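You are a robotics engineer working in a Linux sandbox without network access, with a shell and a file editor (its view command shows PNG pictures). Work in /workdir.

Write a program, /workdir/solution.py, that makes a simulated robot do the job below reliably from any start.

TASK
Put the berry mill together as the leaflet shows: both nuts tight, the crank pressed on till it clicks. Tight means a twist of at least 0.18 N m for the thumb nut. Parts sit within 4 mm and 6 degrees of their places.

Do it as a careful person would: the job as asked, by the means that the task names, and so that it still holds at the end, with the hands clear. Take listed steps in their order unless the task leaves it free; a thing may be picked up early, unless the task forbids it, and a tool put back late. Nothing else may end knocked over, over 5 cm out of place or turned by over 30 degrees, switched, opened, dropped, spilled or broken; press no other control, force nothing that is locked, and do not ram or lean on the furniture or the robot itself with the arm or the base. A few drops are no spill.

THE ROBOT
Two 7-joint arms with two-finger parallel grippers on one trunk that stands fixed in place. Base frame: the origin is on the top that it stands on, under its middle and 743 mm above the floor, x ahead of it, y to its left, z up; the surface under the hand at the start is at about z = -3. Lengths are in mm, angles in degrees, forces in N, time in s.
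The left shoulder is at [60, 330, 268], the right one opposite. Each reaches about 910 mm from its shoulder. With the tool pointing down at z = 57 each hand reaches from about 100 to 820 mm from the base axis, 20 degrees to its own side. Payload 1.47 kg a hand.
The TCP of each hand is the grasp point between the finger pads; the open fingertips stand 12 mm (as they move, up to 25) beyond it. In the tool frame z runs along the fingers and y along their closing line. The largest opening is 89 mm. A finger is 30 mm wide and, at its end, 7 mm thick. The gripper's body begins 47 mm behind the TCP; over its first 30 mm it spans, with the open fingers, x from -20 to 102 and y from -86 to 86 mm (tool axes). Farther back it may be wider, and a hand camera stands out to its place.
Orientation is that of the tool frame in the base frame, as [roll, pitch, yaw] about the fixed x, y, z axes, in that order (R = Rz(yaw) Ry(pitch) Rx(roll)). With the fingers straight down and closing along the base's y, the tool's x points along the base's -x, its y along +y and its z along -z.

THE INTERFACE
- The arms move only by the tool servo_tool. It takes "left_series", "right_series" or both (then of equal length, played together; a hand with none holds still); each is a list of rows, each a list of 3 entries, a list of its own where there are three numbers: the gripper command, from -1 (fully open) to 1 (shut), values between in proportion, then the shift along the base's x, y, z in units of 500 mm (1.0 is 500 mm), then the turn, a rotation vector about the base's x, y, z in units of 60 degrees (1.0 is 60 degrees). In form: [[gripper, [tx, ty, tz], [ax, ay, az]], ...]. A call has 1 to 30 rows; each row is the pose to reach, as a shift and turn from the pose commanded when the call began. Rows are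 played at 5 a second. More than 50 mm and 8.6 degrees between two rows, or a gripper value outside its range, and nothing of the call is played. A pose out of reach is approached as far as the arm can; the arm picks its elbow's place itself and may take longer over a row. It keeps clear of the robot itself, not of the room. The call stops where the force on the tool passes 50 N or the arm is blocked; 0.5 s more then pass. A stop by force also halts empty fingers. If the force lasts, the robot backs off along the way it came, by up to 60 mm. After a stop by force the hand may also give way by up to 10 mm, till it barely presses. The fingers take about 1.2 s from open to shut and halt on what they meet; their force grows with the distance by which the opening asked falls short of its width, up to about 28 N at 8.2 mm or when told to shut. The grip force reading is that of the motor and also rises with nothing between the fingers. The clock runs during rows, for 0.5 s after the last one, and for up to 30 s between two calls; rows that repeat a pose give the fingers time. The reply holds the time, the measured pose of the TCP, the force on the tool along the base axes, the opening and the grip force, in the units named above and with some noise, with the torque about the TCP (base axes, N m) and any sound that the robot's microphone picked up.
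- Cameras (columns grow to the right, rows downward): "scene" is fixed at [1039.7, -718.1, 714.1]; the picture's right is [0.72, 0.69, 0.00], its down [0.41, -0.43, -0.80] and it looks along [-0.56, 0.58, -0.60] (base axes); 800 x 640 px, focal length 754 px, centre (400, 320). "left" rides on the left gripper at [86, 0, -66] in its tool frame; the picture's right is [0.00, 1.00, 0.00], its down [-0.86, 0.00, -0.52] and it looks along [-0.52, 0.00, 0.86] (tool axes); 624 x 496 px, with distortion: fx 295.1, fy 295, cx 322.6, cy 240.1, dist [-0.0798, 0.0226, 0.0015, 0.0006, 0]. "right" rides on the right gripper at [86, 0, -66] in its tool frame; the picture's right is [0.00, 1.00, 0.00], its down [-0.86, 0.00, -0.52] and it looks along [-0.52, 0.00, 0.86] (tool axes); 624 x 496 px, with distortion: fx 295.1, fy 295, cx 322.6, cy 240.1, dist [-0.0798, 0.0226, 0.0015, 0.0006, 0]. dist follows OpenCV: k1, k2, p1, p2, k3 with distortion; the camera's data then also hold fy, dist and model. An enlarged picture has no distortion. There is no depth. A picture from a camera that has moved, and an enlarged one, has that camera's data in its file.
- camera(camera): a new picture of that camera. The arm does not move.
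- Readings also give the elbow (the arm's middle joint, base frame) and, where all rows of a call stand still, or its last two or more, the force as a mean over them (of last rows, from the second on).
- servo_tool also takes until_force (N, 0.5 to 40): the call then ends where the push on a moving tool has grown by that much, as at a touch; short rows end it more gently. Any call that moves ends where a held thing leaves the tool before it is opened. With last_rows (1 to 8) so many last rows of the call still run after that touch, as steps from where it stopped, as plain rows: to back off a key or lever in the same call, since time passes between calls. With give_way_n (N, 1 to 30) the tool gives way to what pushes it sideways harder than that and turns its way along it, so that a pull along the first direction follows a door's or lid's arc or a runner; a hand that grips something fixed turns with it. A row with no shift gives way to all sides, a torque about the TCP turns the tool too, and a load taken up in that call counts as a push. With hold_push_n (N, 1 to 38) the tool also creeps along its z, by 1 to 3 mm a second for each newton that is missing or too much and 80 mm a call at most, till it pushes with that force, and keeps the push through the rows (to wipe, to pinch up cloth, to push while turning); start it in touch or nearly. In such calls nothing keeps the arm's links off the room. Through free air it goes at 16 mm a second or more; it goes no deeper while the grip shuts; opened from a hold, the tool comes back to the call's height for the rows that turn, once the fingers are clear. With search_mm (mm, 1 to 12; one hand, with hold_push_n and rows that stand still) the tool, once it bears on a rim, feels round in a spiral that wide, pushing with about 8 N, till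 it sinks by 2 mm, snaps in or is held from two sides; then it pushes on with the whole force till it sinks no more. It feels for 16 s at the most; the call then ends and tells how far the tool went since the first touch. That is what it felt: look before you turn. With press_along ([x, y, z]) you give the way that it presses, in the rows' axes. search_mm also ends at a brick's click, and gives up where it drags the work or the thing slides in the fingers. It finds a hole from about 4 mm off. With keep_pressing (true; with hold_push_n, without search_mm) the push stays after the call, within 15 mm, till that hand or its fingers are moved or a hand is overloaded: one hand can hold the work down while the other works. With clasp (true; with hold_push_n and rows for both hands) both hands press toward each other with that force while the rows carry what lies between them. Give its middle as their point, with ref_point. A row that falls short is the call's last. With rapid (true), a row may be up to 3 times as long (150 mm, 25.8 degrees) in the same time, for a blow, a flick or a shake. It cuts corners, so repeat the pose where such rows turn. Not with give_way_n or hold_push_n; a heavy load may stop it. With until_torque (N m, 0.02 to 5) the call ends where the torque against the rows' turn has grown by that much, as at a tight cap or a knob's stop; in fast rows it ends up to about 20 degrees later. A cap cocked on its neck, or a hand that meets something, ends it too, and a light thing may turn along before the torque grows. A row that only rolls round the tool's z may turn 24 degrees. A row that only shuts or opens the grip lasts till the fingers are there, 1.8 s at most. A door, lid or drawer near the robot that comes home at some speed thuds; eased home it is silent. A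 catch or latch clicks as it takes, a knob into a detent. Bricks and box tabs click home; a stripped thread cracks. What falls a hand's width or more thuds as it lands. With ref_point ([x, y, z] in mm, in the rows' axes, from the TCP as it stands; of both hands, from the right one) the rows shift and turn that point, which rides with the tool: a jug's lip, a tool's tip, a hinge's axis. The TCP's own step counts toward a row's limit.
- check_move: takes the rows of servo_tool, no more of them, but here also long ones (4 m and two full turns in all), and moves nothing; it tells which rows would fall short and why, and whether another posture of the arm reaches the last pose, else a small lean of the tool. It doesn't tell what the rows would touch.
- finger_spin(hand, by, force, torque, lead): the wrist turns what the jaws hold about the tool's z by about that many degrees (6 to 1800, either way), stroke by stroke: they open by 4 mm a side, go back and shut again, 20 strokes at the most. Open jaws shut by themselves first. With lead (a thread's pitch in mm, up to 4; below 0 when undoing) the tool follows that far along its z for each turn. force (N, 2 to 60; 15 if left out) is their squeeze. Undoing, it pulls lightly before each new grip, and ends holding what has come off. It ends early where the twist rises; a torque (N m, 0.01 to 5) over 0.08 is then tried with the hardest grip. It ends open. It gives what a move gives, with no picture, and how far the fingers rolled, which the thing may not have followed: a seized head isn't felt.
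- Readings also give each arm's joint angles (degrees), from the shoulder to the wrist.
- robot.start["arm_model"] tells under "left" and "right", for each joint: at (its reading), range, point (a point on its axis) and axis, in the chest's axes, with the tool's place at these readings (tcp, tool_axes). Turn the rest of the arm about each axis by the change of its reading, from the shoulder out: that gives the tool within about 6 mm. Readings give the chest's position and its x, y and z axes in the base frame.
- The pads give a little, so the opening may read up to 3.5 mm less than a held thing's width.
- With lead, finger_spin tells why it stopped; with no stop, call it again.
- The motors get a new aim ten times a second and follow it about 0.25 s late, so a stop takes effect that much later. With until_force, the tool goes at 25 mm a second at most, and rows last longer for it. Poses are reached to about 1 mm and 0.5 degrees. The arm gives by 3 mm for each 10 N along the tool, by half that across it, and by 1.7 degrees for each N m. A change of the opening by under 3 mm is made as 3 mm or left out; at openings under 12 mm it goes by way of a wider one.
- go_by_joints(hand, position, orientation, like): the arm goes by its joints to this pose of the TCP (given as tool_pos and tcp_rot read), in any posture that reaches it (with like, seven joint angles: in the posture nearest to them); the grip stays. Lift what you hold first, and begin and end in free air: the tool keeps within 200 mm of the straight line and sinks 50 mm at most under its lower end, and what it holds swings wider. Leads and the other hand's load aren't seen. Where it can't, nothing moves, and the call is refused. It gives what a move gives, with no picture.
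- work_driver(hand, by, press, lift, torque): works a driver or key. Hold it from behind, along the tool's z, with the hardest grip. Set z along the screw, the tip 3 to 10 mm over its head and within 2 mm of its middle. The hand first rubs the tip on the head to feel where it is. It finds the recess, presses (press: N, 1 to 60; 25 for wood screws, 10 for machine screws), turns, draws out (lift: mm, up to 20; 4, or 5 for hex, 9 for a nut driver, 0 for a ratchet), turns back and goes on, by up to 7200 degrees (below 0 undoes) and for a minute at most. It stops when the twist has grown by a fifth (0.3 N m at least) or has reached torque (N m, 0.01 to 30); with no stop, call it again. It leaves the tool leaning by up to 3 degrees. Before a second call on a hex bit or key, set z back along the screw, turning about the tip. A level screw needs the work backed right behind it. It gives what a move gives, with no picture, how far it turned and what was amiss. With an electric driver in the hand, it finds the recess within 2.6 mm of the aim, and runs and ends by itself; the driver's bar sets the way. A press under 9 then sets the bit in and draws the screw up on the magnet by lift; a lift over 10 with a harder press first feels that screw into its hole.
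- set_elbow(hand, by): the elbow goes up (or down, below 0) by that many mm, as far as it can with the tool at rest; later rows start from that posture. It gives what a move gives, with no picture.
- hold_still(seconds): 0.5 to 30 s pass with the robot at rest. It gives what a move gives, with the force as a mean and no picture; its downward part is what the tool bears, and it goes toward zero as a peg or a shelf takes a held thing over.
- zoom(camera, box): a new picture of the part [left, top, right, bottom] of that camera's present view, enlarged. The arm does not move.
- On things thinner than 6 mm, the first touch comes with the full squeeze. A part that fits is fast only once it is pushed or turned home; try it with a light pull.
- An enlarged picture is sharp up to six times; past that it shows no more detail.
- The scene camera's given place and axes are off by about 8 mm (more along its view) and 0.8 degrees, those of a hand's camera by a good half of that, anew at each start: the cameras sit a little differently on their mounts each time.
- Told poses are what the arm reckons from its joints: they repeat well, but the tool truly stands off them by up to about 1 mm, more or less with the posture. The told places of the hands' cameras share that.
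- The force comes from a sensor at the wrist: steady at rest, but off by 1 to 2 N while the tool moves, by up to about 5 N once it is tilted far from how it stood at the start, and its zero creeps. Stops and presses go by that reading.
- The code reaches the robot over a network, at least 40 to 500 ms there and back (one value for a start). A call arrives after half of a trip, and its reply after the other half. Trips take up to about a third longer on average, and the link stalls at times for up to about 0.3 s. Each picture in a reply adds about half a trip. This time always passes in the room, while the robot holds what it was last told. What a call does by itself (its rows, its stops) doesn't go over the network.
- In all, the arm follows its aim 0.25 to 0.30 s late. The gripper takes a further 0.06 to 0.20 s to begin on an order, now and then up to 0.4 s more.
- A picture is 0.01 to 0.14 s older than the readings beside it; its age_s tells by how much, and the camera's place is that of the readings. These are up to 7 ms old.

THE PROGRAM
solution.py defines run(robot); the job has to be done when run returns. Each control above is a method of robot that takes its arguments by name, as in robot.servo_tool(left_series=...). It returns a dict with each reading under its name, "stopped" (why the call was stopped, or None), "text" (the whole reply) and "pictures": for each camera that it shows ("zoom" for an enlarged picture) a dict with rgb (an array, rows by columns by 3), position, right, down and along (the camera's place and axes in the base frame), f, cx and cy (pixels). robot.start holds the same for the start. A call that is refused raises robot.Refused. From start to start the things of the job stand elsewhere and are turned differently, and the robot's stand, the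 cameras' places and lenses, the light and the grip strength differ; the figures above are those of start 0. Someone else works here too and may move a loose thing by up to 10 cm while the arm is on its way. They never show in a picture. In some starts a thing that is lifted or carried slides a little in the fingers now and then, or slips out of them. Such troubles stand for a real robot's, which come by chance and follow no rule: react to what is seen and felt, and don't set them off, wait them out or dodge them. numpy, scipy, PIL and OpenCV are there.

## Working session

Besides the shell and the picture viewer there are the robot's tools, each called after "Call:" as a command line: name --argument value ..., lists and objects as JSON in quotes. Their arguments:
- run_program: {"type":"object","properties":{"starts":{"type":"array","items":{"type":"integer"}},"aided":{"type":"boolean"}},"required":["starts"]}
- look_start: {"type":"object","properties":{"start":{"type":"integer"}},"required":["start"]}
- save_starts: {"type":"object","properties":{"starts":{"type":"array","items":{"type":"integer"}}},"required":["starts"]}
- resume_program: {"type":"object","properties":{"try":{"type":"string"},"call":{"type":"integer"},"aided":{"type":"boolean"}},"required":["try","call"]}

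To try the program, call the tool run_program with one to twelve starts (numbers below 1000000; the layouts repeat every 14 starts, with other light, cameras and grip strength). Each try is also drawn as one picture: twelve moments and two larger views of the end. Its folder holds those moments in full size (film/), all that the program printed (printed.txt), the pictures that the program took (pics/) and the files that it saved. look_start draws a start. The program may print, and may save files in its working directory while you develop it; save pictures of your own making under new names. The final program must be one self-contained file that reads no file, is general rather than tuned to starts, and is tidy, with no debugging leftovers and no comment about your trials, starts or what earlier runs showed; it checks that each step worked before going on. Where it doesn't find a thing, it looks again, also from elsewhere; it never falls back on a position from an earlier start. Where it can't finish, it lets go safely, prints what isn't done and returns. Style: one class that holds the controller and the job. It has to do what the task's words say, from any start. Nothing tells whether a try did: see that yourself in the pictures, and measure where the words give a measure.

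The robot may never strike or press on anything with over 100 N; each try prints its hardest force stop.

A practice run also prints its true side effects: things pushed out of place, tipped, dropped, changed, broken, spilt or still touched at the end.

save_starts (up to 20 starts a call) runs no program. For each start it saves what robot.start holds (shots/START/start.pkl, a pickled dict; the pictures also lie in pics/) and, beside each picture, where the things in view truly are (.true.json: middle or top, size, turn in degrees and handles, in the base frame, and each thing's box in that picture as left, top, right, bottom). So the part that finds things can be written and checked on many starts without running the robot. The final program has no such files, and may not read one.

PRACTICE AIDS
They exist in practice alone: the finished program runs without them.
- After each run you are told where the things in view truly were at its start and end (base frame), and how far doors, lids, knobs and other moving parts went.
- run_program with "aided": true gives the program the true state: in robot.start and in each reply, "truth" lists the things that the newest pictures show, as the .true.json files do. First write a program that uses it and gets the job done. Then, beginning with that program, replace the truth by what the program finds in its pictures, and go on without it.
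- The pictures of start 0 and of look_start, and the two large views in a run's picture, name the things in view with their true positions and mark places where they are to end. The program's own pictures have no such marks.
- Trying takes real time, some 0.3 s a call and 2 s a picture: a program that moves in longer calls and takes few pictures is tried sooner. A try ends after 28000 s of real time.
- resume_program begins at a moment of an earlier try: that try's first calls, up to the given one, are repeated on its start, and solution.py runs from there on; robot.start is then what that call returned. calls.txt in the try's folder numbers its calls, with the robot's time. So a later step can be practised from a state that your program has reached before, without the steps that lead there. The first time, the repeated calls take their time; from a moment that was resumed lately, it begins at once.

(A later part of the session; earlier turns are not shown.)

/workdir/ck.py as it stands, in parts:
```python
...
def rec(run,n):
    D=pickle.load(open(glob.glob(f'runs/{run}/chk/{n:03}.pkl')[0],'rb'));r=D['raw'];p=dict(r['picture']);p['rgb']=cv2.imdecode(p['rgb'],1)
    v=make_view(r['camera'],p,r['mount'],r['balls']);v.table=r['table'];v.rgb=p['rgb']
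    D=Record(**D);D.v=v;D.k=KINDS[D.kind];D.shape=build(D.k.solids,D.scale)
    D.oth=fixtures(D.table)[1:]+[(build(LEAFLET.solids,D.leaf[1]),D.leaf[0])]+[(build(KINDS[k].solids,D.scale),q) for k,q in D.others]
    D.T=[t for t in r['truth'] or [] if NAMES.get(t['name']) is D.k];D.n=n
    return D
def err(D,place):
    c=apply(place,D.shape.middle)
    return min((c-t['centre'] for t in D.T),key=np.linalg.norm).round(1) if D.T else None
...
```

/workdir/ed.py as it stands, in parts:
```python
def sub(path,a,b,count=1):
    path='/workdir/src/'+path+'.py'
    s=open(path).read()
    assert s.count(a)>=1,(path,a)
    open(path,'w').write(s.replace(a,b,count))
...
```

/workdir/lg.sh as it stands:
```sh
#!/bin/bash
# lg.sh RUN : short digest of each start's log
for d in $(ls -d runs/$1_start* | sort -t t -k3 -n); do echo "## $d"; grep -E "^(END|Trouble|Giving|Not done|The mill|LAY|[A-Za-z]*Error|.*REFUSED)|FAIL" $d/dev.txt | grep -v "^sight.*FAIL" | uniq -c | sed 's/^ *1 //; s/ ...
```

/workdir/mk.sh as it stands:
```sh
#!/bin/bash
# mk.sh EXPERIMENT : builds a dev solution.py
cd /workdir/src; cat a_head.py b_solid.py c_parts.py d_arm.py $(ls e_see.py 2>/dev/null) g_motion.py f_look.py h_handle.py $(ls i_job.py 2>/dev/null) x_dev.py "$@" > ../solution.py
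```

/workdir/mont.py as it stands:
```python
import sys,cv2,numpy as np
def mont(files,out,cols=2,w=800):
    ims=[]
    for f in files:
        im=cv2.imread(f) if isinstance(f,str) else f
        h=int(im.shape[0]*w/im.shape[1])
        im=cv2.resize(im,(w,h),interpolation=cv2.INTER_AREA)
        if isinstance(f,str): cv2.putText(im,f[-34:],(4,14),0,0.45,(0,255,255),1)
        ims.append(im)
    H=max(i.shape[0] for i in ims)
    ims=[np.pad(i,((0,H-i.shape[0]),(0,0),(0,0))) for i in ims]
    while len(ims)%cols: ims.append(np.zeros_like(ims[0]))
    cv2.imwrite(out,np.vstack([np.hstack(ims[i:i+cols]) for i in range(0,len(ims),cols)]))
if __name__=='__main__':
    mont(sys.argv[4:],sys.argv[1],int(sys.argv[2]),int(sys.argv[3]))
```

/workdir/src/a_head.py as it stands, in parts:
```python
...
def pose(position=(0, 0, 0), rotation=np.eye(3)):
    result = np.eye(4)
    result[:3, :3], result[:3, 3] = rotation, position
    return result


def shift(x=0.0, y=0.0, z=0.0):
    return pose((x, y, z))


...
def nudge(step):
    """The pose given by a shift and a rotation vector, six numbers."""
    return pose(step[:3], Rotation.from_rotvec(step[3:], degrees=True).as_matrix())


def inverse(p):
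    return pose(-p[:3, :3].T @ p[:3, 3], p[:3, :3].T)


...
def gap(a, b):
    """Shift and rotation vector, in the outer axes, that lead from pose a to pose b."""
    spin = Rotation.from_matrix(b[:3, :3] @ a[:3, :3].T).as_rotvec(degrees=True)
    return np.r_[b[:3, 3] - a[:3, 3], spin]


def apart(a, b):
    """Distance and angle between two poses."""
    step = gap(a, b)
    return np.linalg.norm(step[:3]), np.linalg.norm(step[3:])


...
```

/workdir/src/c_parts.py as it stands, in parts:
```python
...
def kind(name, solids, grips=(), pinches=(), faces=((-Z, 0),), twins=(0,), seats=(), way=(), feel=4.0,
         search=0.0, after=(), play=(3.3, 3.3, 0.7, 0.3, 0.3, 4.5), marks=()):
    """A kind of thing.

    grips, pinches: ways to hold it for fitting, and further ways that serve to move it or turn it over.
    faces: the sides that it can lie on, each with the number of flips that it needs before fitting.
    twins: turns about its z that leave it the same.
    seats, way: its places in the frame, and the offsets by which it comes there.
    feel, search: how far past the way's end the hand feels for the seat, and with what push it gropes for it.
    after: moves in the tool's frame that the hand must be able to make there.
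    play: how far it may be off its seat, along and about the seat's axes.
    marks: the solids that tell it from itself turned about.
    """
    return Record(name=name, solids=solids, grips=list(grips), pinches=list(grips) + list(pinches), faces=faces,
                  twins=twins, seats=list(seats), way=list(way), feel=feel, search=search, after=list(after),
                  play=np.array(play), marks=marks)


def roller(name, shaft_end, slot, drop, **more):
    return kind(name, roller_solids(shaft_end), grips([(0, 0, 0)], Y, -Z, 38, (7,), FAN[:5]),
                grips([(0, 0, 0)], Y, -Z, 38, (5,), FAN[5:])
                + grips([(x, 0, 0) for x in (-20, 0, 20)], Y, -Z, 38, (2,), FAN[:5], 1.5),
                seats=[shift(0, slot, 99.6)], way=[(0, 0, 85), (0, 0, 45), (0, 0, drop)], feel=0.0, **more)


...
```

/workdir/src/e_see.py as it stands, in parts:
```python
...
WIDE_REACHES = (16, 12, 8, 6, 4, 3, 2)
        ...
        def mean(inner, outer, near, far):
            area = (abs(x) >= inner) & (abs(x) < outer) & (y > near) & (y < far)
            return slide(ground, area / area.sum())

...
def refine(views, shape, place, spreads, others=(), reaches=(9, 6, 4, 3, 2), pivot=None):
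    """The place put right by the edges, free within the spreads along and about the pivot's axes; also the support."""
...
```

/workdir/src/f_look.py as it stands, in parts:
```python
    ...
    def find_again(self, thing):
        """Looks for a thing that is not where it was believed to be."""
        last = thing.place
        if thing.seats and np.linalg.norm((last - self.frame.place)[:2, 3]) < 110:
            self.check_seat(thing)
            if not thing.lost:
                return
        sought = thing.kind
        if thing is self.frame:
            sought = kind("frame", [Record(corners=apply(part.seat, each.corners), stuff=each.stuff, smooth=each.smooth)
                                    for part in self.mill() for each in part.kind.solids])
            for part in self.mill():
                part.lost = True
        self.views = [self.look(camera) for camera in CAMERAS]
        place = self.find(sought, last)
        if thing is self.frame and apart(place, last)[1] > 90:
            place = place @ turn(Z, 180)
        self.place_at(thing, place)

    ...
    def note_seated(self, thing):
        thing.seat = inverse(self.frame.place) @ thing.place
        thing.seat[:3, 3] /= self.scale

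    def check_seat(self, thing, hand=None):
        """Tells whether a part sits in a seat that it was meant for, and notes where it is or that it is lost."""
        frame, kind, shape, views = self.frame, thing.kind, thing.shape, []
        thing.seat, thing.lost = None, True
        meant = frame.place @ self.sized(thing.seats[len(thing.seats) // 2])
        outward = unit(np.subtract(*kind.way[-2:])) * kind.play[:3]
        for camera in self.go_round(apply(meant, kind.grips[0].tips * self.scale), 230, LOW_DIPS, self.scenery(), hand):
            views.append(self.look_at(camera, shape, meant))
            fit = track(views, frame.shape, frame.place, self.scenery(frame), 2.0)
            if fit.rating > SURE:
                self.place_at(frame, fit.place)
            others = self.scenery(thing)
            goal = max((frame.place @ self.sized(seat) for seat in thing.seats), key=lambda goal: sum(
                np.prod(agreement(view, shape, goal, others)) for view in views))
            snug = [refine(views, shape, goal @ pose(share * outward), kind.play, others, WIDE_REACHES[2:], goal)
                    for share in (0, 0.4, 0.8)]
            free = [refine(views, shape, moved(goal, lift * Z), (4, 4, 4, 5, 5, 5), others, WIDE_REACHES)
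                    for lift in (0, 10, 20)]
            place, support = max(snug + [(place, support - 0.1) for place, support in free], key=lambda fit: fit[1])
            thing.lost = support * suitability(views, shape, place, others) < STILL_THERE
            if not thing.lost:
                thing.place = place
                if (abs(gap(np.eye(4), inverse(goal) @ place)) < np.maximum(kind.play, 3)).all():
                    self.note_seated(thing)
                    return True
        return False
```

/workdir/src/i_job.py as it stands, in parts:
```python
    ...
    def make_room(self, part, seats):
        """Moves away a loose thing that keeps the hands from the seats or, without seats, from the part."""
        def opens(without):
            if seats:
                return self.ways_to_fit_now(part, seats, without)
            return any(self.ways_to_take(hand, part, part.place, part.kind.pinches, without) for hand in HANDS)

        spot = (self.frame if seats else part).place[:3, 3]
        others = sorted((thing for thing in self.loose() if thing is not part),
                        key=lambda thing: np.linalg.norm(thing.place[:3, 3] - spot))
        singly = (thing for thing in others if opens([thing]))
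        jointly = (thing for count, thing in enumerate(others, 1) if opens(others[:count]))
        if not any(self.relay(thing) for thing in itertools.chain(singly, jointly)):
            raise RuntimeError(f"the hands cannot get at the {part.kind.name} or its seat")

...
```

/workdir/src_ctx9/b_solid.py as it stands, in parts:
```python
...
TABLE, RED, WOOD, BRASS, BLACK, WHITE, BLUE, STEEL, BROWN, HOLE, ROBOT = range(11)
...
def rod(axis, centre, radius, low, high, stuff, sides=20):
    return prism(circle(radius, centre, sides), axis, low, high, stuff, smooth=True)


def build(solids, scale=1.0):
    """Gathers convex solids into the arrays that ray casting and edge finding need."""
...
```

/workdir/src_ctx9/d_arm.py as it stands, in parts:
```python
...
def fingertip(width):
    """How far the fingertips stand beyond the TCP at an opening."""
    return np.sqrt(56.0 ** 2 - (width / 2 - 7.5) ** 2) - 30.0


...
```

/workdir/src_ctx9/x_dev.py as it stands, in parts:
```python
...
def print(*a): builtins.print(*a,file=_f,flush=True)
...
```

```bash
cd /workdir && cat > t72.py <<'EOF'
exec(open('ck.py').read())
R={}
for r in sorted(glob.glob('runs/03[179]_start*')):
    r=r[5:]
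    for l in open(f'runs/{r}/dev.txt'):
        if l.startswith(('sight','check_hold')) and 'roller ok' in l: R.setdefault(l[:5],[]).append((r,int(l.split()[1][1:])))
for tag,rs in R.items():
  Ds=[rec(*x) for x in rs[::2]];print(tag,len(Ds))
  for rad,hl in ((18.2,45.1),(18.6,45.6),(18.85,45.6),(19,45.6),(18.85,46)):
    out=[]
    for D in Ds:
        end=104 if D.kind[0]=='l' else 74
        sh=build([rod(0,(0,0),rad,-hl,hl,WOOD),rod(0,(0,0),5.5,-74,end,STEEL,12)],D.scale)
        if tag=='sight': b=refine([D.v],sh,D.after,(4,4,.3,.2,.2,4),D.oth,WIDE_REACHES)
        else:
            tool=D.raw['tool'][D.hand];pads=tool@shift(z=fingertip(D.raw['width'][D.hand])-8)
            b=refine([D.v],sh,D.after,(3,.6,3,.7,4,.7),D.oth,WIDE_REACHES[1:],pads)
        e=err(D,b[0])
        if e is not None: out.append([b[1],np.hypot(*e[:2]),e[2]])
    out=np.array(out);print(rad,hl,np.median(out,0).round(2),np.percentile(out[:,0],10).round(2),np.percentile(abs(out[:,1:]),90,axis=0).round(1))
EOF
export OMP_NUM_THREADS=1 OPENBLAS_NUM_THREADS=1; python t72.py
cat > t73.py <<'EOF'
exec(open('ck.py').read())
R={}
for r in sorted(glob.glob('runs/03[179]_start*')):
    r=r[5:];pend=[]
    for l in open(f'runs/{r}/dev.txt'):
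        if l.startswith('seatview'): pend.append(int(l.split()[1][1:]))
        if l.startswith('check_seat'):
            if ' ok ' in l: R.setdefault(l.split()[1],[]).append((r,pend[0]))
            pend=[]
for name,rs in R.items():
    out=[]
    for x in rs:
        D=rec(*x);f=[p for k,p in D.others if k=='frame'][0]
        goal=min((f@pose(se[:3,3]*D.scale,se[:3,:3]) for se in D.k.seats),key=lambda g:sum(apart(g,D.after)))
        a=refine([D.v],D.shape,goal,D.k.play,D.oth,WIDE_REACHES[2:],goal);b=refine([D.v],D.shape,goal,(4,4,4,5,5,5),D.oth,WIDE_REACHES)
        out.append([a[1],b[1],*gap(np.eye(4),inverse(goal)@b[0])])
    out=np.array(out);print(name,len(out),out.mean(0).round(2),out.std(0).round(1)[2:],out.min(0)[:1].round(2))
EOF
python t73.py
```

```text
sight 82
18.2 45.1 [ 0.69  1.12 -0.35] 0.6 [1.9 1.1]
18.6 45.6 [ 0.75  1.08 -0.5 ] 0.62 [1.7 1.1]
18.85 45.6 [ 0.74  1.13 -0.6 ] 0.63 [1.9 1.2]
19 45.6 [ 0.74  1.19 -0.7 ] 0.62 [1.9 1.4]
18.85 46 [ 0.72  1.02 -0.6 ] 0.62 [1.9 1.2]
check 75
18.2 45.1 [ 0.71  0.81 -1.3 ] 0.66 [1.9 2.8]
18.6 45.6 [ 0.72  1.12 -2.3 ] 0.67 [2.1 3.8]
18.85 45.6 [ 0.74  1.4  -2.9 ] 0.65 [2.5 4.4]
19 45.6 [ 0.73  1.46 -3.3 ] 0.65 [2.7 4.8]
18.85 46 [ 0.73  1.7  -3.  ] 0.64 [2.9 4.7]
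pan 22 [ 0.81  0.84  0.3  -1.8   2.    0.72 -1.34  0.05] [1.1 2.1 2.3 1.6 2.2 0.3] [0.72]
short 22 [ 0.84  0.93  0.42 -0.02  5.21 -1.2   0.04  0.04] [5.  0.3 1.8 2.8 2.  0.4] [0.68]
long 22 [ 0.79  0.83 -1.68 -0.03  1.87 -0.42  2.26  0.12] [1.9 0.6 3.  2.3 0.6 1.2] [0.66]
cap 44 [ 0.99  0.98  0.11  0.08  0.99  0.25 -0.06 -0.03] [0.6 0.6 0.6 0.8 0.3 0.3] [0.88]
nut 43 [ 0.9   0.92 -0.11 -0.09  2.75 -0.02  0.16  0.18] [1.  0.6 0.8 0.9 0.9 2.3] [0.77]
hopper 21 [ 0.95  0.95 -0.58 -0.04 -0.03  0.02  0.12 -0.05] [1.  0.6 0.4 0.1 0.3 0.2] [0.9]
crank 20 [ 0.7   0.83  4.91 -2.36 -1.49  1.29  1.93  2.48] [3.1 2.6 1.9 2.1 1.8 1.1] [0.51]
```

```bash
cd /workdir && for f in runs/03[179]_start*/dev.txt; do awk -v f=$f '/^seatview/{s=s"\n  "$0} /^check_seat/{n=gsub(/seatview/,"sv",s); if(n>1 && $3!="roller") print f, s "\n  " $0; s=""}' $f; done | sed 's/  */ /g' | cut -c1-170
```

```text
runs/031_start141/dev.txt 
 sv #126 lost False [ 6.8 -7. -2.1 6.6 4.1 1.2]
 sv #127 lost False [ 5.3 0.1 -0.3 0.6 3.6 1.4]
 check_seat crank ok sup [0.6, 0.68, 0.45, 0.77, 0.38, 0.43] off [ 5.3 0.1 -0.3 0.6 3.6 1.4] err [1.3 1.5 0.8] yaw 2.7 tilt 95
runs/031_start142/dev.txt 
 sv #18 lost False [ 0.6 -7.3 0. 0.6 -3.5 0.3]
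 sv #19 lost False [-0.4 0.7 0.7 -0. 0. 0.5]
 check_seat pan ok sup [0.71, 0.74, 0.72, 0.74, 0.71, 0.56] off [-0.4 0.7 0.7 -0. 0. 0.5] err [-2.2 0.4 -2.9] yaw -0.3 tilt 0
runs/031_start142/dev.txt 
 sv #128 lost True [-5.2 3.8 -3. 73.1 0.4 1.8]
 sv #129 lost True [-5.7 3.4 -3.2 73.1 0.4 1.8]
 sv #130 lost True [-5.8 3.4 -3.2 73.1 0.4 1.9]
 check_seat crank FAIL sup [0.33, 0.29, 0.24, 0.33, 0.29, 0.3] off [-5.8 3.4 -3.2 73.1 0.4 1.9] err [ 1.4 -5.1 66.5] yaw -7.3 tilt 100
runs/031_start142/dev.txt 
 sv #131 lost False [ 6.7 3.3 6.2 38.4 8.6 -3.9]
 sv #132 lost True [ 7.1 3.2 6.1 38.3 8.6 -4. ]
 sv #133 lost True [ 6.9 3.5 6. 38.4 8.6 -3.9]
 check_seat crank FAIL sup [0.26, 0.21, 0.27, 0.32, 0.31, 0.35] off [ 6.9 3.5 6. 38.4 8.6 -3.9] err [12.4 5. 53.1] yaw -9.6 tilt 100
runs/037_start151/dev.txt 
 sv #22 lost False [ 0.5 -3.6 0.3 0. -0.1 0. ]
 sv #23 lost False [ 0.3 0.1 0.6 -0.5 -0.1 0.4]
 check_seat pan ok sup [0.88, 0.87, 0.88, 0.86, 0.86, 0.64] off [ 0.3 0.1 0.6 -0.5 -0.1 0.4] err [-0.3 0.4 -1.5] yaw -0.1 tilt 0
runs/037_start151/dev.txt 
 sv #119 lost False [ 4. -1.9 -5.3 -1.1 0.4 1.4]
 sv #120 lost False [ 5.5 -0.5 -0.8 -1.8 1.6 1. ]
 check_seat crank ok sup [0.6, 0.6, 0.57, 0.68, 0.61, 0.38] off [ 5.5 -0.5 -0.8 -1.8 1.6 1. ] err [ 2.4 -1.3 3. ] yaw -12.2 tilt 97
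runs/037_start156/dev.txt 
 sv #18 lost False [ 1.5 -1.7 0.9 1. -4.5 -0.1]
 sv #19 lost False [-0.2 1.7 0.5 0.2 0.2 -0.1]
 check_seat pan ok sup [0.81, 0.75, 0.76, 0.77, 0.76, 0.42] off [-0.2 1.7 0.5 0.2 0.2 -0.1] err [-1.9 0.8 -2.7] yaw 0.2 tilt 0
runs/037_start180/dev.txt 
 sv #42 lost False [ 2.1 -2.9 0.6 0.6 -4.6 -0.2]
 sv #43 lost False [ 0.6 -1.1 0.4 -0.4 0. -0.1]
 check_seat pan ok sup [0.75, 0.74, 0.69, 0.66, 0.75, 0.46] off [ 0.6 -1.1 0.4 -0.4 0. -0.1] err [-0. 0.5 -2.1] yaw 0.1 tilt 0
runs/039_start201/dev.txt 
 sv #26 lost False [ 1.2 -4.3 -0.1 0. -0.2 -0.2]
 sv #27 lost False [ 0.8 1. 0.4 -0.1 -0.2 -0. ]
 check_seat pan ok sup [0.74, 0.74, 0.67, 0.69, 0.72, 0.61] off [ 0.8 1. 0.4 -0.1 -0.2 -0. ] err [-0.4 -1.6 -3.3] yaw 0.1 tilt 0
runs/039_start203/dev.txt 
 sv #36 lost False [-0.4 -5.1 0.5 0. -0. 0. ]
 sv #37 lost False [-0.9 -0. 0.7 -0.3 -0.1 -0.2]
 check_seat pan ok sup [0.9, 0.91, 0.91, 0.88, 0.76, 0.78] off [-0.9 -0. 0.7 -0.3 -0.1 -0.2] err [-0.1 1.1 -1.4] yaw 0.3 tilt 0
```

```bash
cd /workdir; cat start0/pics/000_scene.json | head -c 600; ls start0 start0/pics
```

```text
{"position": [1039.7, -718.1, 714.1], "right": [0.7199, 0.6941, 0.0], "down": [0.4148, -0.4303, -0.8018], "along": [-0.5565, 0.5772, -0.5976], "f": 753.8, "cx": 400.0, "cy": 320.0, "age_s": 0.1}start0:
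pics

start0/pics:
000_left.json
000_left.png
000_right.json
000_right.png
000_scene.json
000_scene.png
```

View /workdir/runs/040_start2804/film.png

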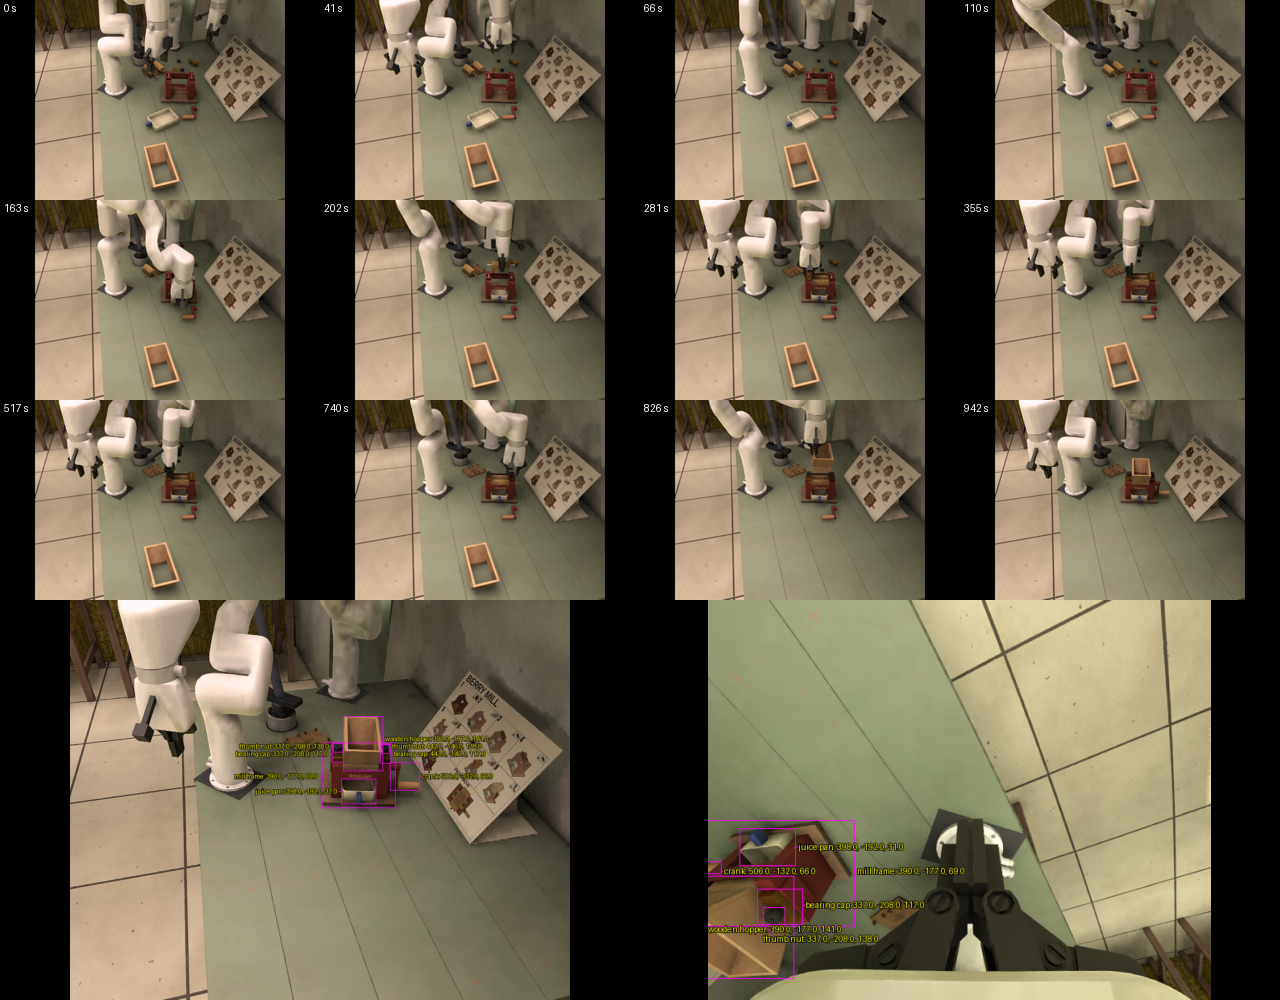

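```bash
cd /workdir && python - <<'EOF'
from ed import *
sub('c_parts','''         search=0.0, after=(), play=(3.3, 3.3, 0.7, 0.3, 0.3, 4.5), marks=()):''',
'''         search=0.0, after=(), play=(3.3, 3.3, 0.7, 0.3, 0.3, 4.5), blur=3.0, marks=()):''')
sub('c_parts','''    play: how far it may be off its seat, along and about the seat's axes.
''','''    play, blur: how far it may be, and how far it may merely look, off its seat, along and about the seat's axes.
''')
sub('c_parts','play=np.array(play), marks=marks)','play=np.array(play), blur=blur, marks=marks)')
sub('c_parts','''(0, 0, drop)], feel=0.0, **more)''','''(0, 0, drop)], feel=0.0,
                blur=(8, 4, 8, 180, 4, 4), **more)''')
sub('f_look','np.maximum(kind.play, 3)','np.maximum(kind.play, kind.blur)')
sub('i_job','''            raise RuntimeError(f"the hands cannot get at the {part.kind.name} or its seat")''',
'''            part.lost = True
            raise RuntimeError(f"the hands cannot get at the {part.kind.name} or its seat")''')
EOF
./mk.sh x_log.py
```

```text
(no output)
```

Call:
run_program --starts '[2807,2808,2809,2810,2811,2812,2813,2814]' --aided true

```text
start 2807: the program ran to its end; ended at 478 s after 320 calls; force stops 0; side effects: none; picture: runs/042_start2807/film.png
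truly, at the start (base frame, mm): mill frame middle [404.0, 14.0, 68.0], turned 46.0 degrees; juice pan middle [272.0, 144.0, 15.0], turned 46.0 degrees; long-shafted roller middle [508.0, 390.0, 25.0], turned 130.0 degrees; short-shafted roller middle [564.0, 345.0, 25.0], turned 130.0 degrees; bearing cap middle [347.0, 199.0, 12.0], turned 49.0 degrees; bearing cap middle [292.0, 366.0, 12.0], turned 59.0 degrees; wooden hopper middle [139.0, -83.0, 42.0], turned -51.0 degrees; thumb nut middle [519.0, 106.0, 6.0], turned -15.0 degrees; thumb nut middle [682.0, 445.0, 6.0], turned 26.0 degrees; crank middle [273.0, -129.0, 9.0], turned -141.0 degrees; leaflet middle [593.0, -99.0, 135.0], turned -137.0 degrees; roller cradle middle [540.0, 373.0, 8.0], turned -140.0 degrees
truly, at the end (base frame, mm): mill frame middle [360.0, 106.0, 68.0], turned 41.0 degrees; juice pan middle [372.0, 91.0, 30.0], turned 40.0 degrees; long-shafted roller middle [508.0, 390.0, 24.0], turned 130.0 degrees; short-shafted roller middle [347.0, 122.0, 96.0], turned 131.0 degrees; bearing cap middle [265.0, 225.0, 12.0], turned 0.0 degrees; bearing cap middle [292.0, 366.0, 12.0], turned 59.0 degrees; wooden hopper middle [139.0, -83.0, 42.0], turned -51.0 degrees; thumb nut middle [519.0, 106.0, 6.0], turned -15.0 degrees; thumb nut middle [682.0, 445.0, 6.0], turned 26.0 degrees; crank middle [273.0, -129.0, 9.0], turned -141.0 degrees

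start 2808: the program ran to its end; ended at 964 s after 450 calls; force stops 0; side effects: none; picture: runs/042_start2808/film.png
truly, at the start (base frame, mm): mill frame middle [491.0, -247.0, 66.0], turned 8.0 degrees; juice pan middle [603.0, -43.0, 15.0], turned 129.0 degrees; long-shafted roller middle [277.0, -122.0, 24.0], turned -84.0 degrees; short-shafted roller middle [255.0, -56.0, 24.0], turned -84.0 degrees; bearing cap middle [412.0, -42.0, 12.0], turned -56.0 degrees; bearing cap middle [189.0, 75.0, 12.0], turned 18.0 degrees; wooden hopper middle [912.0, -210.0, 41.0], turned -112.0 degrees; thumb nut middle [329.0, -276.0, 6.0], turned -137.0 degrees; thumb nut middle [540.0, 95.0, 6.0], turned 21.0 degrees; crank middle [851.0, -69.0, 9.0], turned -6.0 degrees; roller cradle middle [259.0, -91.0, 8.0], turned 6.0 degrees
truly, at the end (base frame, mm): mill frame middle [490.0, -248.0, 66.0], turned 7.0 degrees; juice pan middle [491.0, -265.0, 29.0], turned 7.0 degrees; long-shafted roller middle [504.0, -266.0, 93.0], turned -82.0 degrees; short-shafted roller middle [486.0, -229.0, 93.0], turned -83.0 degrees; bearing cap middle [432.0, -255.0, 113.0], turned -172.0 degrees; bearing cap middle [549.0, -241.0, 113.0], turned 7.0 degrees; wooden hopper middle [491.0, -247.0, 136.0], turned -173.0 degrees; thumb nut middle [548.0, -241.0, 133.0], turned -99.0 degrees; thumb nut middle [431.0, -256.0, 133.0], turned -171.0 degrees; crank middle [610.0, -252.0, 63.0], turned -86.0 degrees

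start 2809: the program ran to its end; ended at 1232 s after 709 calls; force stops 0; side effects: none; picture: runs/042_start2809/film.png
truly, at the start (base frame, mm): mill frame middle [157.0, -66.0, 65.0], turned -108.0 degrees; juice pan middle [372.0, -201.0, 15.0], turned 122.0 degrees; long-shafted roller middle [189.0, 137.0, 24.0], turned -164.0 degrees; short-shafted roller middle [251.0, 169.0, 24.0], turned -164.0 degrees; bearing cap middle [337.0, 155.0, 11.0], turned -19.0 degrees; bearing cap middle [429.0, 63.0, 11.0], turned -158.0 degrees; wooden hopper middle [189.0, -540.0, 41.0], turned 178.0 degrees; thumb nut middle [489.0, -35.0, 6.0], turned 18.0 degrees; thumb nut middle [270.0, -113.0, 6.0], turned 98.0 degrees; crank middle [256.0, -379.0, 9.0], turned -74.0 degrees; leaflet middle [620.0, -234.0, 131.0], turned -107.0 degrees; roller cradle middle [216.0, 159.0, 8.0], turned -74.0 degrees
truly, at the end (base frame, mm): mill frame middle [279.0, -99.0, 65.0], turned -119.0 degrees; juice pan middle [264.0, -90.0, 29.0], turned -119.0 degrees; long-shafted roller middle [188.0, 136.0, 23.0], turned 16.0 degrees; short-shafted roller middle [228.0, 148.0, 30.0], turned 6.0 degrees; bearing cap middle [449.0, 206.0, 11.0], turned 149.0 degrees; bearing cap middle [400.0, 45.0, 11.0], turned 150.0 degrees; wooden hopper middle [189.0, -540.0, 41.0], turned 178.0 degrees; thumb nut middle [489.0, -35.0, 6.0], turned 18.0 degrees; thumb nut middle [444.0, -135.0, 6.0], turned 79.0 degrees; crank middle [256.0, -379.0, 9.0], turned -74.0 degrees
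CRASH

start 2810: the program ran to its end; ended at 1336 s after 611 calls; force stops 0; side effects: none; picture: runs/042_start2810/film.png
truly, at the start (base frame, mm): mill frame middle [149.0, 70.0, 62.0], turned 106.0 degrees; juice pan middle [369.0, -387.0, 13.0], turned -92.0 degrees; long-shafted roller middle [198.0, 307.0, 21.0], turned -163.0 degrees; short-shafted roller middle [258.0, 341.0, 21.0], turned -163.0 degrees; bearing cap middle [379.0, 247.0, 9.0], turned -2.0 degrees; bearing cap middle [448.0, 198.0, 9.0], turned -134.0 degrees; wooden hopper middle [474.0, 23.0, 38.0], turned -51.0 degrees; thumb nut middle [524.0, 258.0, 4.0], turned -58.0 degrees; thumb nut middle [379.0, 579.0, 4.0], turned 138.0 degrees; crank middle [402.0, -217.0, 7.0], turned -107.0 degrees; roller cradle middle [224.0, 330.0, 6.0], turned -73.0 degrees; leaflet middle [682.0, 114.0, 124.0], turned -83.0 degrees
truly, at the end (base frame, mm): mill frame middle [150.0, 68.0, 62.0], turned 106.0 degrees; juice pan middle [165.0, 73.0, 27.0], turned 106.0 degrees; long-shafted roller middle [165.0, 85.0, 89.0], turned -164.0 degrees; short-shafted roller middle [131.0, 64.0, 89.0], turned -164.0 degrees; bearing cap middle [134.0, 123.0, 108.0], turned -76.0 degrees; bearing cap middle [165.0, 13.0, 108.0], turned -77.0 degrees; wooden hopper middle [150.0, 68.0, 131.0], turned 105.0 degrees; thumb nut middle [134.0, 123.0, 128.0], turned 162.0 degrees; thumb nut middle [165.0, 13.0, 128.0], turned 3.0 degrees; roller cradle middle [224.0, 330.0, 6.0], turned -73.0 degrees

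start 2811: the program ran to its end; ended at 1090 s after 487 calls; force stops 0; side effects: none; picture: runs/042_start2811/film.png
truly, at the start (base frame, mm): mill frame middle [522.0, -68.0, 65.0], turned 170.0 degrees; juice pan middle [556.0, -292.0, 16.0], turned 22.0 degrees; long-shafted roller middle [220.0, -71.0, 25.0], turned -101.0 degrees; short-shafted roller middle [219.0, -3.0, 25.0], turned -101.0 degrees; bearing cap middle [129.0, 129.0, 12.0], turned 151.0 degrees; bearing cap middle [260.0, 133.0, 12.0], turned 110.0 degrees; wooden hopper middle [845.0, -254.0, 41.0], turned 143.0 degrees; thumb nut middle [506.0, 92.0, 7.0], turned -141.0 degrees; thumb nut middle [309.0, -235.0, 7.0], turned -121.0 degrees; crank middle [730.0, -113.0, 10.0], turned 17.0 degrees; leaflet middle [536.0, 246.0, 130.0], turned -21.0 degrees; roller cradle middle [213.0, -38.0, 9.0], turned -11.0 degrees
truly, at the end (base frame, mm): mill frame middle [522.0, -69.0, 65.0], turned 170.0 degrees; juice pan middle [523.0, -52.0, 30.0], turned 170.0 degrees; long-shafted roller middle [514.0, -47.0, 92.0], turned 80.0 degrees; short-shafted roller middle [520.0, -88.0, 92.0], turned -100.0 degrees; bearing cap middle [466.0, -58.0, 111.0], turned 170.0 degrees; bearing cap middle [578.0, -79.0, 111.0], turned 170.0 degrees; wooden hopper middle [521.0, -69.0, 134.0], turned 170.0 degrees; thumb nut middle [579.0, -78.0, 131.0], turned -166.0 degrees; thumb nut middle [466.0, -59.0, 131.0], turned -71.0 degrees; crank middle [411.0, -30.0, 63.0], turned 76.0 degrees

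start 2812: the program ran to its end; ended at 1128 s after 489 calls; force stops 0; side effects: none; picture: runs/042_start2812/film.png
truly, at the start (base frame, mm): mill frame middle [355.0, -199.0, 62.0], turned -85.0 degrees; juice pan middle [469.0, -398.0, 12.0], turned -15.0 degrees; long-shafted roller middle [122.0, -81.0, 21.0], turned -158.0 degrees; short-shafted roller middle [180.0, -41.0, 21.0], turned -158.0 degrees; bearing cap middle [23.0, 148.0, 8.0], turned -62.0 degrees; bearing cap middle [320.0, 16.0, 8.0], turned -128.0 degrees; wooden hopper middle [604.0, -566.0, 38.0], turned -135.0 degrees; thumb nut middle [276.0, 97.0, 3.0], turned -115.0 degrees; thumb nut middle [363.0, 49.0, 3.0], turned 78.0 degrees; crank middle [693.0, -88.0, 5.0], turned -60.0 degrees; leaflet middle [505.0, 165.0, 128.0], turned -39.0 degrees; roller cradle middle [147.0, -55.0, 5.0], turned -68.0 degrees
truly, at the end (base frame, mm): mill frame middle [445.0, -201.0, 62.0], turned -83.0 degrees; juice pan middle [428.0, -203.0, 26.0], turned -83.0 degrees; long-shafted roller middle [427.0, -216.0, 90.0], turned -173.0 degrees; short-shafted roller middle [465.0, -199.0, 90.0], turned -173.0 degrees; bearing cap middle [452.0, -260.0, 109.0], turned -83.0 degrees; bearing cap middle [438.0, -143.0, 109.0], turned -83.0 degrees; wooden hopper middle [445.0, -201.0, 133.0], turned -83.0 degrees; thumb nut middle [452.0, -259.0, 130.0], turned 173.0 degrees; thumb nut middle [437.0, -143.0, 130.0], turned 58.0 degrees; crank middle [440.0, -321.0, 59.0], turned -174.0 degrees

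start 2813: the program ran to its end; ended at 306 s after 245 calls; force stops 0; side effects: none; picture: runs/042_start2813/film.png
truly, at the start (base frame, mm): mill frame middle [502.0, -193.0, 62.0], turned 142.0 degrees; juice pan middle [733.0, -144.0, 9.0], turned -28.0 degrees; long-shafted roller middle [174.0, -41.0, 18.0], turned -134.0 degrees; short-shafted roller middle [213.0, 22.0, 18.0], turned -134.0 degrees; bearing cap middle [444.0, 21.0, 5.0], turned -66.0 degrees; bearing cap middle [132.0, 190.0, 5.0], turned 105.0 degrees; wooden hopper middle [913.0, -158.0, 36.0], turned -163.0 degrees; thumb nut middle [592.0, 73.0, -1.0], turned -53.0 degrees; thumb nut middle [366.0, 7.0, -1.0], turned 44.0 degrees; crank middle [722.0, 21.0, 2.0], turned 1.0 degrees; leaflet middle [559.0, 248.0, 120.0], turned -18.0 degrees; roller cradle middle [187.0, -6.0, 1.0], turned -44.0 degrees
truly, at the end (base frame, mm): mill frame middle [502.0, -193.0, 62.0], turned 142.0 degrees; juice pan middle [512.0, -179.0, 24.0], turned 142.0 degrees; long-shafted roller middle [175.0, -39.0, 18.0], turned -134.0 degrees; short-shafted roller middle [489.0, -210.0, 91.0], turned 52.0 degrees; bearing cap middle [444.0, 21.0, 5.0], turned -66.0 degrees; bearing cap middle [132.0, 190.0, 5.0], turned 105.0 degrees; wooden hopper middle [913.0, -158.0, 36.0], turned -163.0 degrees; thumb nut middle [592.0, 73.0, -1.0], turned -53.0 degrees; thumb nut middle [366.0, 7.0, -1.0], turned 44.0 degrees; crank middle [722.0, 21.0, 2.0], turned 1.0 degrees

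start 2814: the program ran to its end; ended at 1019 s after 443 calls; force stops 0; side effects: none; picture: runs/042_start2814/film.png
truly, at the start (base frame, mm): mill frame middle [406.0, 66.0, 64.0], turned -68.0 degrees; juice pan middle [608.0, -76.0, 14.0], turned 23.0 degrees; long-shafted roller middle [179.0, -105.0, 22.0], turned -105.0 degrees; short-shafted roller middle [183.0, -36.0, 22.0], turned -105.0 degrees; bearing cap middle [406.0, -130.0, 10.0], turned 32.0 degrees; bearing cap middle [146.0, 101.0, 10.0], turned -63.0 degrees; wooden hopper middle [829.0, -193.0, 39.0], turned -172.0 degrees; thumb nut middle [47.0, 246.0, 5.0], turned -119.0 degrees; thumb nut middle [201.0, 201.0, 5.0], turned 113.0 degrees; crank middle [664.0, 87.0, 8.0], turned -1.0 degrees; leaflet middle [368.0, 331.0, 130.0], turned -4.0 degrees; roller cradle middle [174.0, -70.0, 7.0], turned -15.0 degrees
truly, at the end (base frame, mm): mill frame middle [405.0, 69.0, 64.0], turned -68.0 degrees; juice pan middle [390.0, 62.0, 28.0], turned -68.0 degrees; long-shafted roller middle [391.0, 50.0, 91.0], turned -159.0 degrees; bearing cap middle [384.0, 122.0, 110.0], turned 112.0 degrees; bearing cap middle [427.0, 14.0, 110.0], turned -68.0 degrees; wooden hopper middle [406.0, 67.0, 133.0], turned -68.0 degrees; thumb nut middle [427.0, 14.0, 131.0], turned -122.0 degrees; crank middle [430.0, -48.0, 61.0], turned 100.0 degrees
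```

```bash
cd /workdir; ./lg.sh 042 150 | awk '/^##/{n=0} {n++; if(n<16) print}'; grep -h "^seatview" runs/042_start2813/dev.txt | head -7;  grep -h "^seatview" runs/042_start2807/dev.txt | head -7
```

```text
## runs/042_start2807
72 REFUSED go_by_joints it found no way there; nothing moved [ 179. -406.  565.] [-23. -62.   4. 108. -10. 107.  14.]
LAY pan [ 297. -360.   -2.] [0. 0. 1.]
LAY cap [265. 225.  -2.] [0. 0. 1.]
14 Trouble: the hands cannot get at the long roller or its seat.
Giving up: a step keeps failing.
END pan[-1,-2,2]y-1 lon[283,138,-72]y-1 sho[1,0,0] cap[-54,152,-104]y-41 cap[59,241,-104]y18 hop[-291,2,-98]y-2 nut[60,-104,-130] nut[405,45,-130] cra
Not done: fitting the long roller, fitting the cap, fitting the cap, fitting the nut, fitting the nut, fitting the hopper, fitting the crank, pressing
## runs/042_start2808
Trouble: the nut is not where it was.
LAY crank [475. -40.   9.] [0. 1. 0.]
END pan[-1,-1,1] lon[-2,0,0]y1 sho[-2,0,0] cap[0,0,1]y1 cap[1,0,1] hop[1,1,0] nut[0,0,1] nut[-1,-1,1] cra[1,1,0]y-3
The mill is put together.
## runs/042_start2809
LAY pan [580. 192.  -3.] [0. 0. 1.]
LAY nut [ 445. -135.   -3.] [0. 0. 1.]
Trouble: the short roller has slipped out of the fingers.
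LAY cap [400. 225.  -3.] [0. 0. 1.]
Trouble: the cap has slipped out of the fingers.
5 LAY cap [400. 225.  -3.] [0. 0. 1.]
Trouble: the short roller cannot be picked up for fitting.
3 LAY cap [400. 225.  -3.] [0. 0. 1.]
Trouble: the cap has slipped out of the fingers.
5 LAY cap [400. 225.  -3.] [0. 0. 1.]
Trouble: the cap has slipped out of the fingers.
2 LAY cap [400.  45.  -3.] [0. 0. 1.]
Trouble: the cap has slipped out of the fingers.
5 LAY cap [400.  45.  -3.] [0. 0. 1.]
## runs/042_start2810
LAY long roller [ 253. -128.   13.] [0. 0. 1.]
Trouble: the nut is not where it was.
Trouble: the hopper has slipped out of the fingers.
check_seat hopper FAIL sup [0.47, 0.5, 0.49, 0.53, 0.51, 0.45] off [ -72.2  -72.4  -91.4   -1.5   -0.8 -173. ] err [-78.1  18.9   0.1] yaw -9.2 tilt 0
Trouble: the crank has slipped out of the fingers.
Trouble: the crank does not go into its seat.
LAY crank [351.   6.   6.] [ 0. -1.  0.]
Trouble: the crank has slipped out of the fingers.
END pan[1,0,3] lon[-2,0,0] sho[1,0,0] cap[0,0,1]y-2 cap[0,1,1]y-3 hop[0,0,0]y-1 nut[0,0,1] nut[0,1,1] cra[1,0,0]y-20
The mill is put together.
## runs/042_start2811
Trouble: the pan is not where it was.
Trouble: the pan has slipped out of the fingers.
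Trouble: the long roller has slipped out of the fingers.
LAY crank [754.   4.   8.] [0. 1. 0.]
END pan[2,-1,3] lon[-2,-1,0] sho[-1,0,0] cap[0,-1,1] cap[0,0,1] hop[1,0,0] nut[0,-1,1] nut[0,0,1] cra[1,0,1]y-4
The mill is put together.
## runs/042_start2812
LAY pan [ 265. -417.   -5.] [0. 0. 1.]
END pan[0,-1,3] lon[-2,0,1] sho[0,0,1] cap[1,0,0] cap[0,0,0] hop[0,0,1] nut[0,0,2] nut[0,-1,2] cra[0,0,0]y-1
The mill is put together.
## runs/042_start2813
Trouble: the short roller has slipped out of the fingers.
14 Trouble: the hands cannot get at the long roller or its seat.
Giving up: a step keeps failing.
END pan[1,0,3] lon[338,101,-73]y-6 sho[0,1,0] cap[116,-133,-106]y-28 cap[466,-74,-106]y-37 hop[-302,-281,-100]y-35 nut[31,-265,-133] nut[169,-74,-133]
Not done: fitting the long roller, fitting the cap, fitting the cap, fitting the nut, fitting the nut, fitting the hopper, fitting the crank, pressing
## runs/042_start2814
LAY nut [220.  90.  -4.] [0. 0. 1.]
SHORT FAIL right [15.5  1.5] [438. -71. 106.]
END pan[1,0,2] lon[-2,0,0]y-1 sho[0,0,0] cap[1,0,0] cap[1,0,0] hop[2,0,-1] nut[1,0,1] nut[0,0,1] cra[1,-1,0]y-12
The mill is put together.
seatview #18 lost False [ 0.9 -1.   1.6 -0.5  0.  -0.3]
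seatview #34 lost False [-3.9  0.6  6.   3.8  2.5 -0.1]
seatview #36 lost False [ 0.2 -0.9  1.1  0.   0.  -0.2]
seatview #46 lost False [ 4.6  0.   5.5 -0.3 -2.6  0.2]
```

```bash
cd /workdir && python - <<'EOF'
from ed import *
sub('f_look','''                thing.place = place
                if (abs(gap(np.eye(4), inverse(goal) @ place)) < np.maximum(kind.play, kind.blur)).all():
                    self.note_seated(thing)
''','''                thing.place, off = place, gap(np.eye(4), inverse(goal) @ place)
                if (abs(off) < np.maximum(kind.play, kind.blur)).all():
                    thing.place = goal @ nudge(np.clip(off, -kind.play, kind.play))
                    self.note_seated(thing)
''')
EOF
./mk.sh x_log.py; cat sh.sh st.py; grep -v "^ \." runs/042_start2809/dev.txt | grep -n -A16 "short roller has slipped" | cut -c1-190 | head -30; ls runs/042_start2809/st
```

```text
#!/bin/bash
# sh.sh RUN_startS PATTERN NTH BEFORE AFTER : short log excerpt
f=runs/$1/dev.txt; n=$(grep -n "$2" $f | sed -n "${3}p" | cut -d: -f1)
sed -n "$((n-$4)),$((n+$5))p" $f | sed -E "s/ q \[[^]]*\]//; s/sup \[[^]]*\] //; s/\{'until_f': ([0-9.]+)\}/uf\1/; s/stopped in row [0-9]+ \([a-z ]+\): //; s/, /,/g" | cut -c1-${6:-130}
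exec(open('solution.py').read())
import types
def state(path):
    st,pics=Un(open(path,'rb')).load()
    m=MillBuilder.__new__(MillBuilder);m.__dict__.update(st);m.robot=types.SimpleNamespace(start={'pictures':pics});m.views=[]
    m.__dict__.setdefault('out_of_reach',{h:[] for h in HANDS})
    for r in st.get('raws',[]):
        p=dict(r['picture']);p['rgb']=cv2.imdecode(p['rgb'],1);v=make_view(r['camera'],p,r['mount'],r['balls']);v.table=r['table'];v.rgb=p['rgb'];v.raw=r;m.views.append(v)
    return m
print=builtins.print
61:Trouble: the short roller has slipped out of the fingers.
62-close #42 short roller [(0.08, 0)] err [204.3 415.8 -15.8] yaw 13.3 tilt 81
63-close #43 short roller [(0.54, 0)] err [ 0.2  3.8 -8.6] yaw -7.6 tilt 81
64-examine #44 short roller 0.71 err [ 2.  -0.6 -1.2] yaw -6.6 tilt 81 up [-0.1  -0.23  0.97] bottom 10.3
65-begin left cost 0.1 open 53 z [-0. -0. -1.]
66-neigh #45 [0.96, 0.99, 0.98, 0.98]
67-sight #46 cap ok moved 0.2 0.1 sup [1.0] agr [0.98 1.  ] err [ 1.1 -1.  -1.3] yaw -0.1 tilt 0
68-sight #47 cap ok moved 0.6 0.1 sup [1.0] agr [0.98 1.  ] err [ 0.6 -1.3 -1.5] yaw -0.1 tilt 0
69-sight #48 cap ok moved 0.4 0.1 sup [1.0] agr [0.98 1.  ] err [ 0.9 -1.4 -1.5] yaw -0.1 tilt 0
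70-check_hold #49 cap ok moved 0.9 0.5 sup [0.59, 0.69, 0.81, 1.0, 0.57, 0.4] agr [0.98 0.98] err [ 1.3 -0.9 -1.6] yaw -0.0 tilt 0
71-LAY cap [400. 225.  -3.] [0. 0. 1.]
72-begin left cost 0.1 open 32 z [ 0.  0. -1.]
73-Trouble: the cap has slipped out of the fingers.
74-close #50 cap [(0.93, 0), (0.42, 1), (0.42, 1), (0.31, 2)] err [ 0.6 -0.4 -1.5] yaw -0.4 tilt 0
75-examine #51 cap 0.95 err [ 0.6 -0.8 -1.5] yaw -0.2 tilt 0 up [ 0. -0.  1.] bottom 0.2
76-begin left cost 0.1 open 53 z [-0.  0. -1.]
77-neigh #52 [0.98, 0.91]
144.pkl
178.pkl
19.pkl
190.pkl
215.pkl
323.pkl
393.pkl
500.pkl
558.pkl
666.pkl
79.pkl
```

```bash
cd /workdir && export OMP_NUM_THREADS=1 OPENBLAS_NUM_THREADS=1; python ck.py 042_start2809 43r 43 44r 44; ./sh.sh 042_start2809 "short roller has slipped" 1 8 0 170
```

```text
sight #39 short roller ok moved 1.0 0.5 agr [0.97 1.  ] err [ 1.2 -1.1 -1.9] yaw 0.4 tilt 90
 . 184 servo   l [257.9,148.2,98.1] F [0.0,-0.2,0.2] w 61.6  
sight #40 short roller ok moved 0.1 0.6 agr [0.95 1.  ] err [ 1.2 -1.  -1.9] yaw 1.0 tilt 90
 . 186 servo uf8  l [253.6,163.2,39.8] F [0.2,-0.3,-0.1] w 61.6  
sight #41 short roller ok moved 1.1 0.3 agr [0.85 1.  ] err [ 1.4  0.  -1.9] yaw 0.7 tilt 90
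 . 188 servo   l [253.5,163.1,40.0] F [-0.1,-0.4,0.3] w 35.6  
 . 189 servo uf9  l [254.2,164.0,60.0] F [0.2,-0.4,-1.3] w 35.6  
 . 190 servo  STOP l [262.8,134.1,156.4] F [0.2,-0.3,-0.1] w 3.1  ['the held thing left the tool']
Trouble: the short roller has slipped out of the fingers.
```

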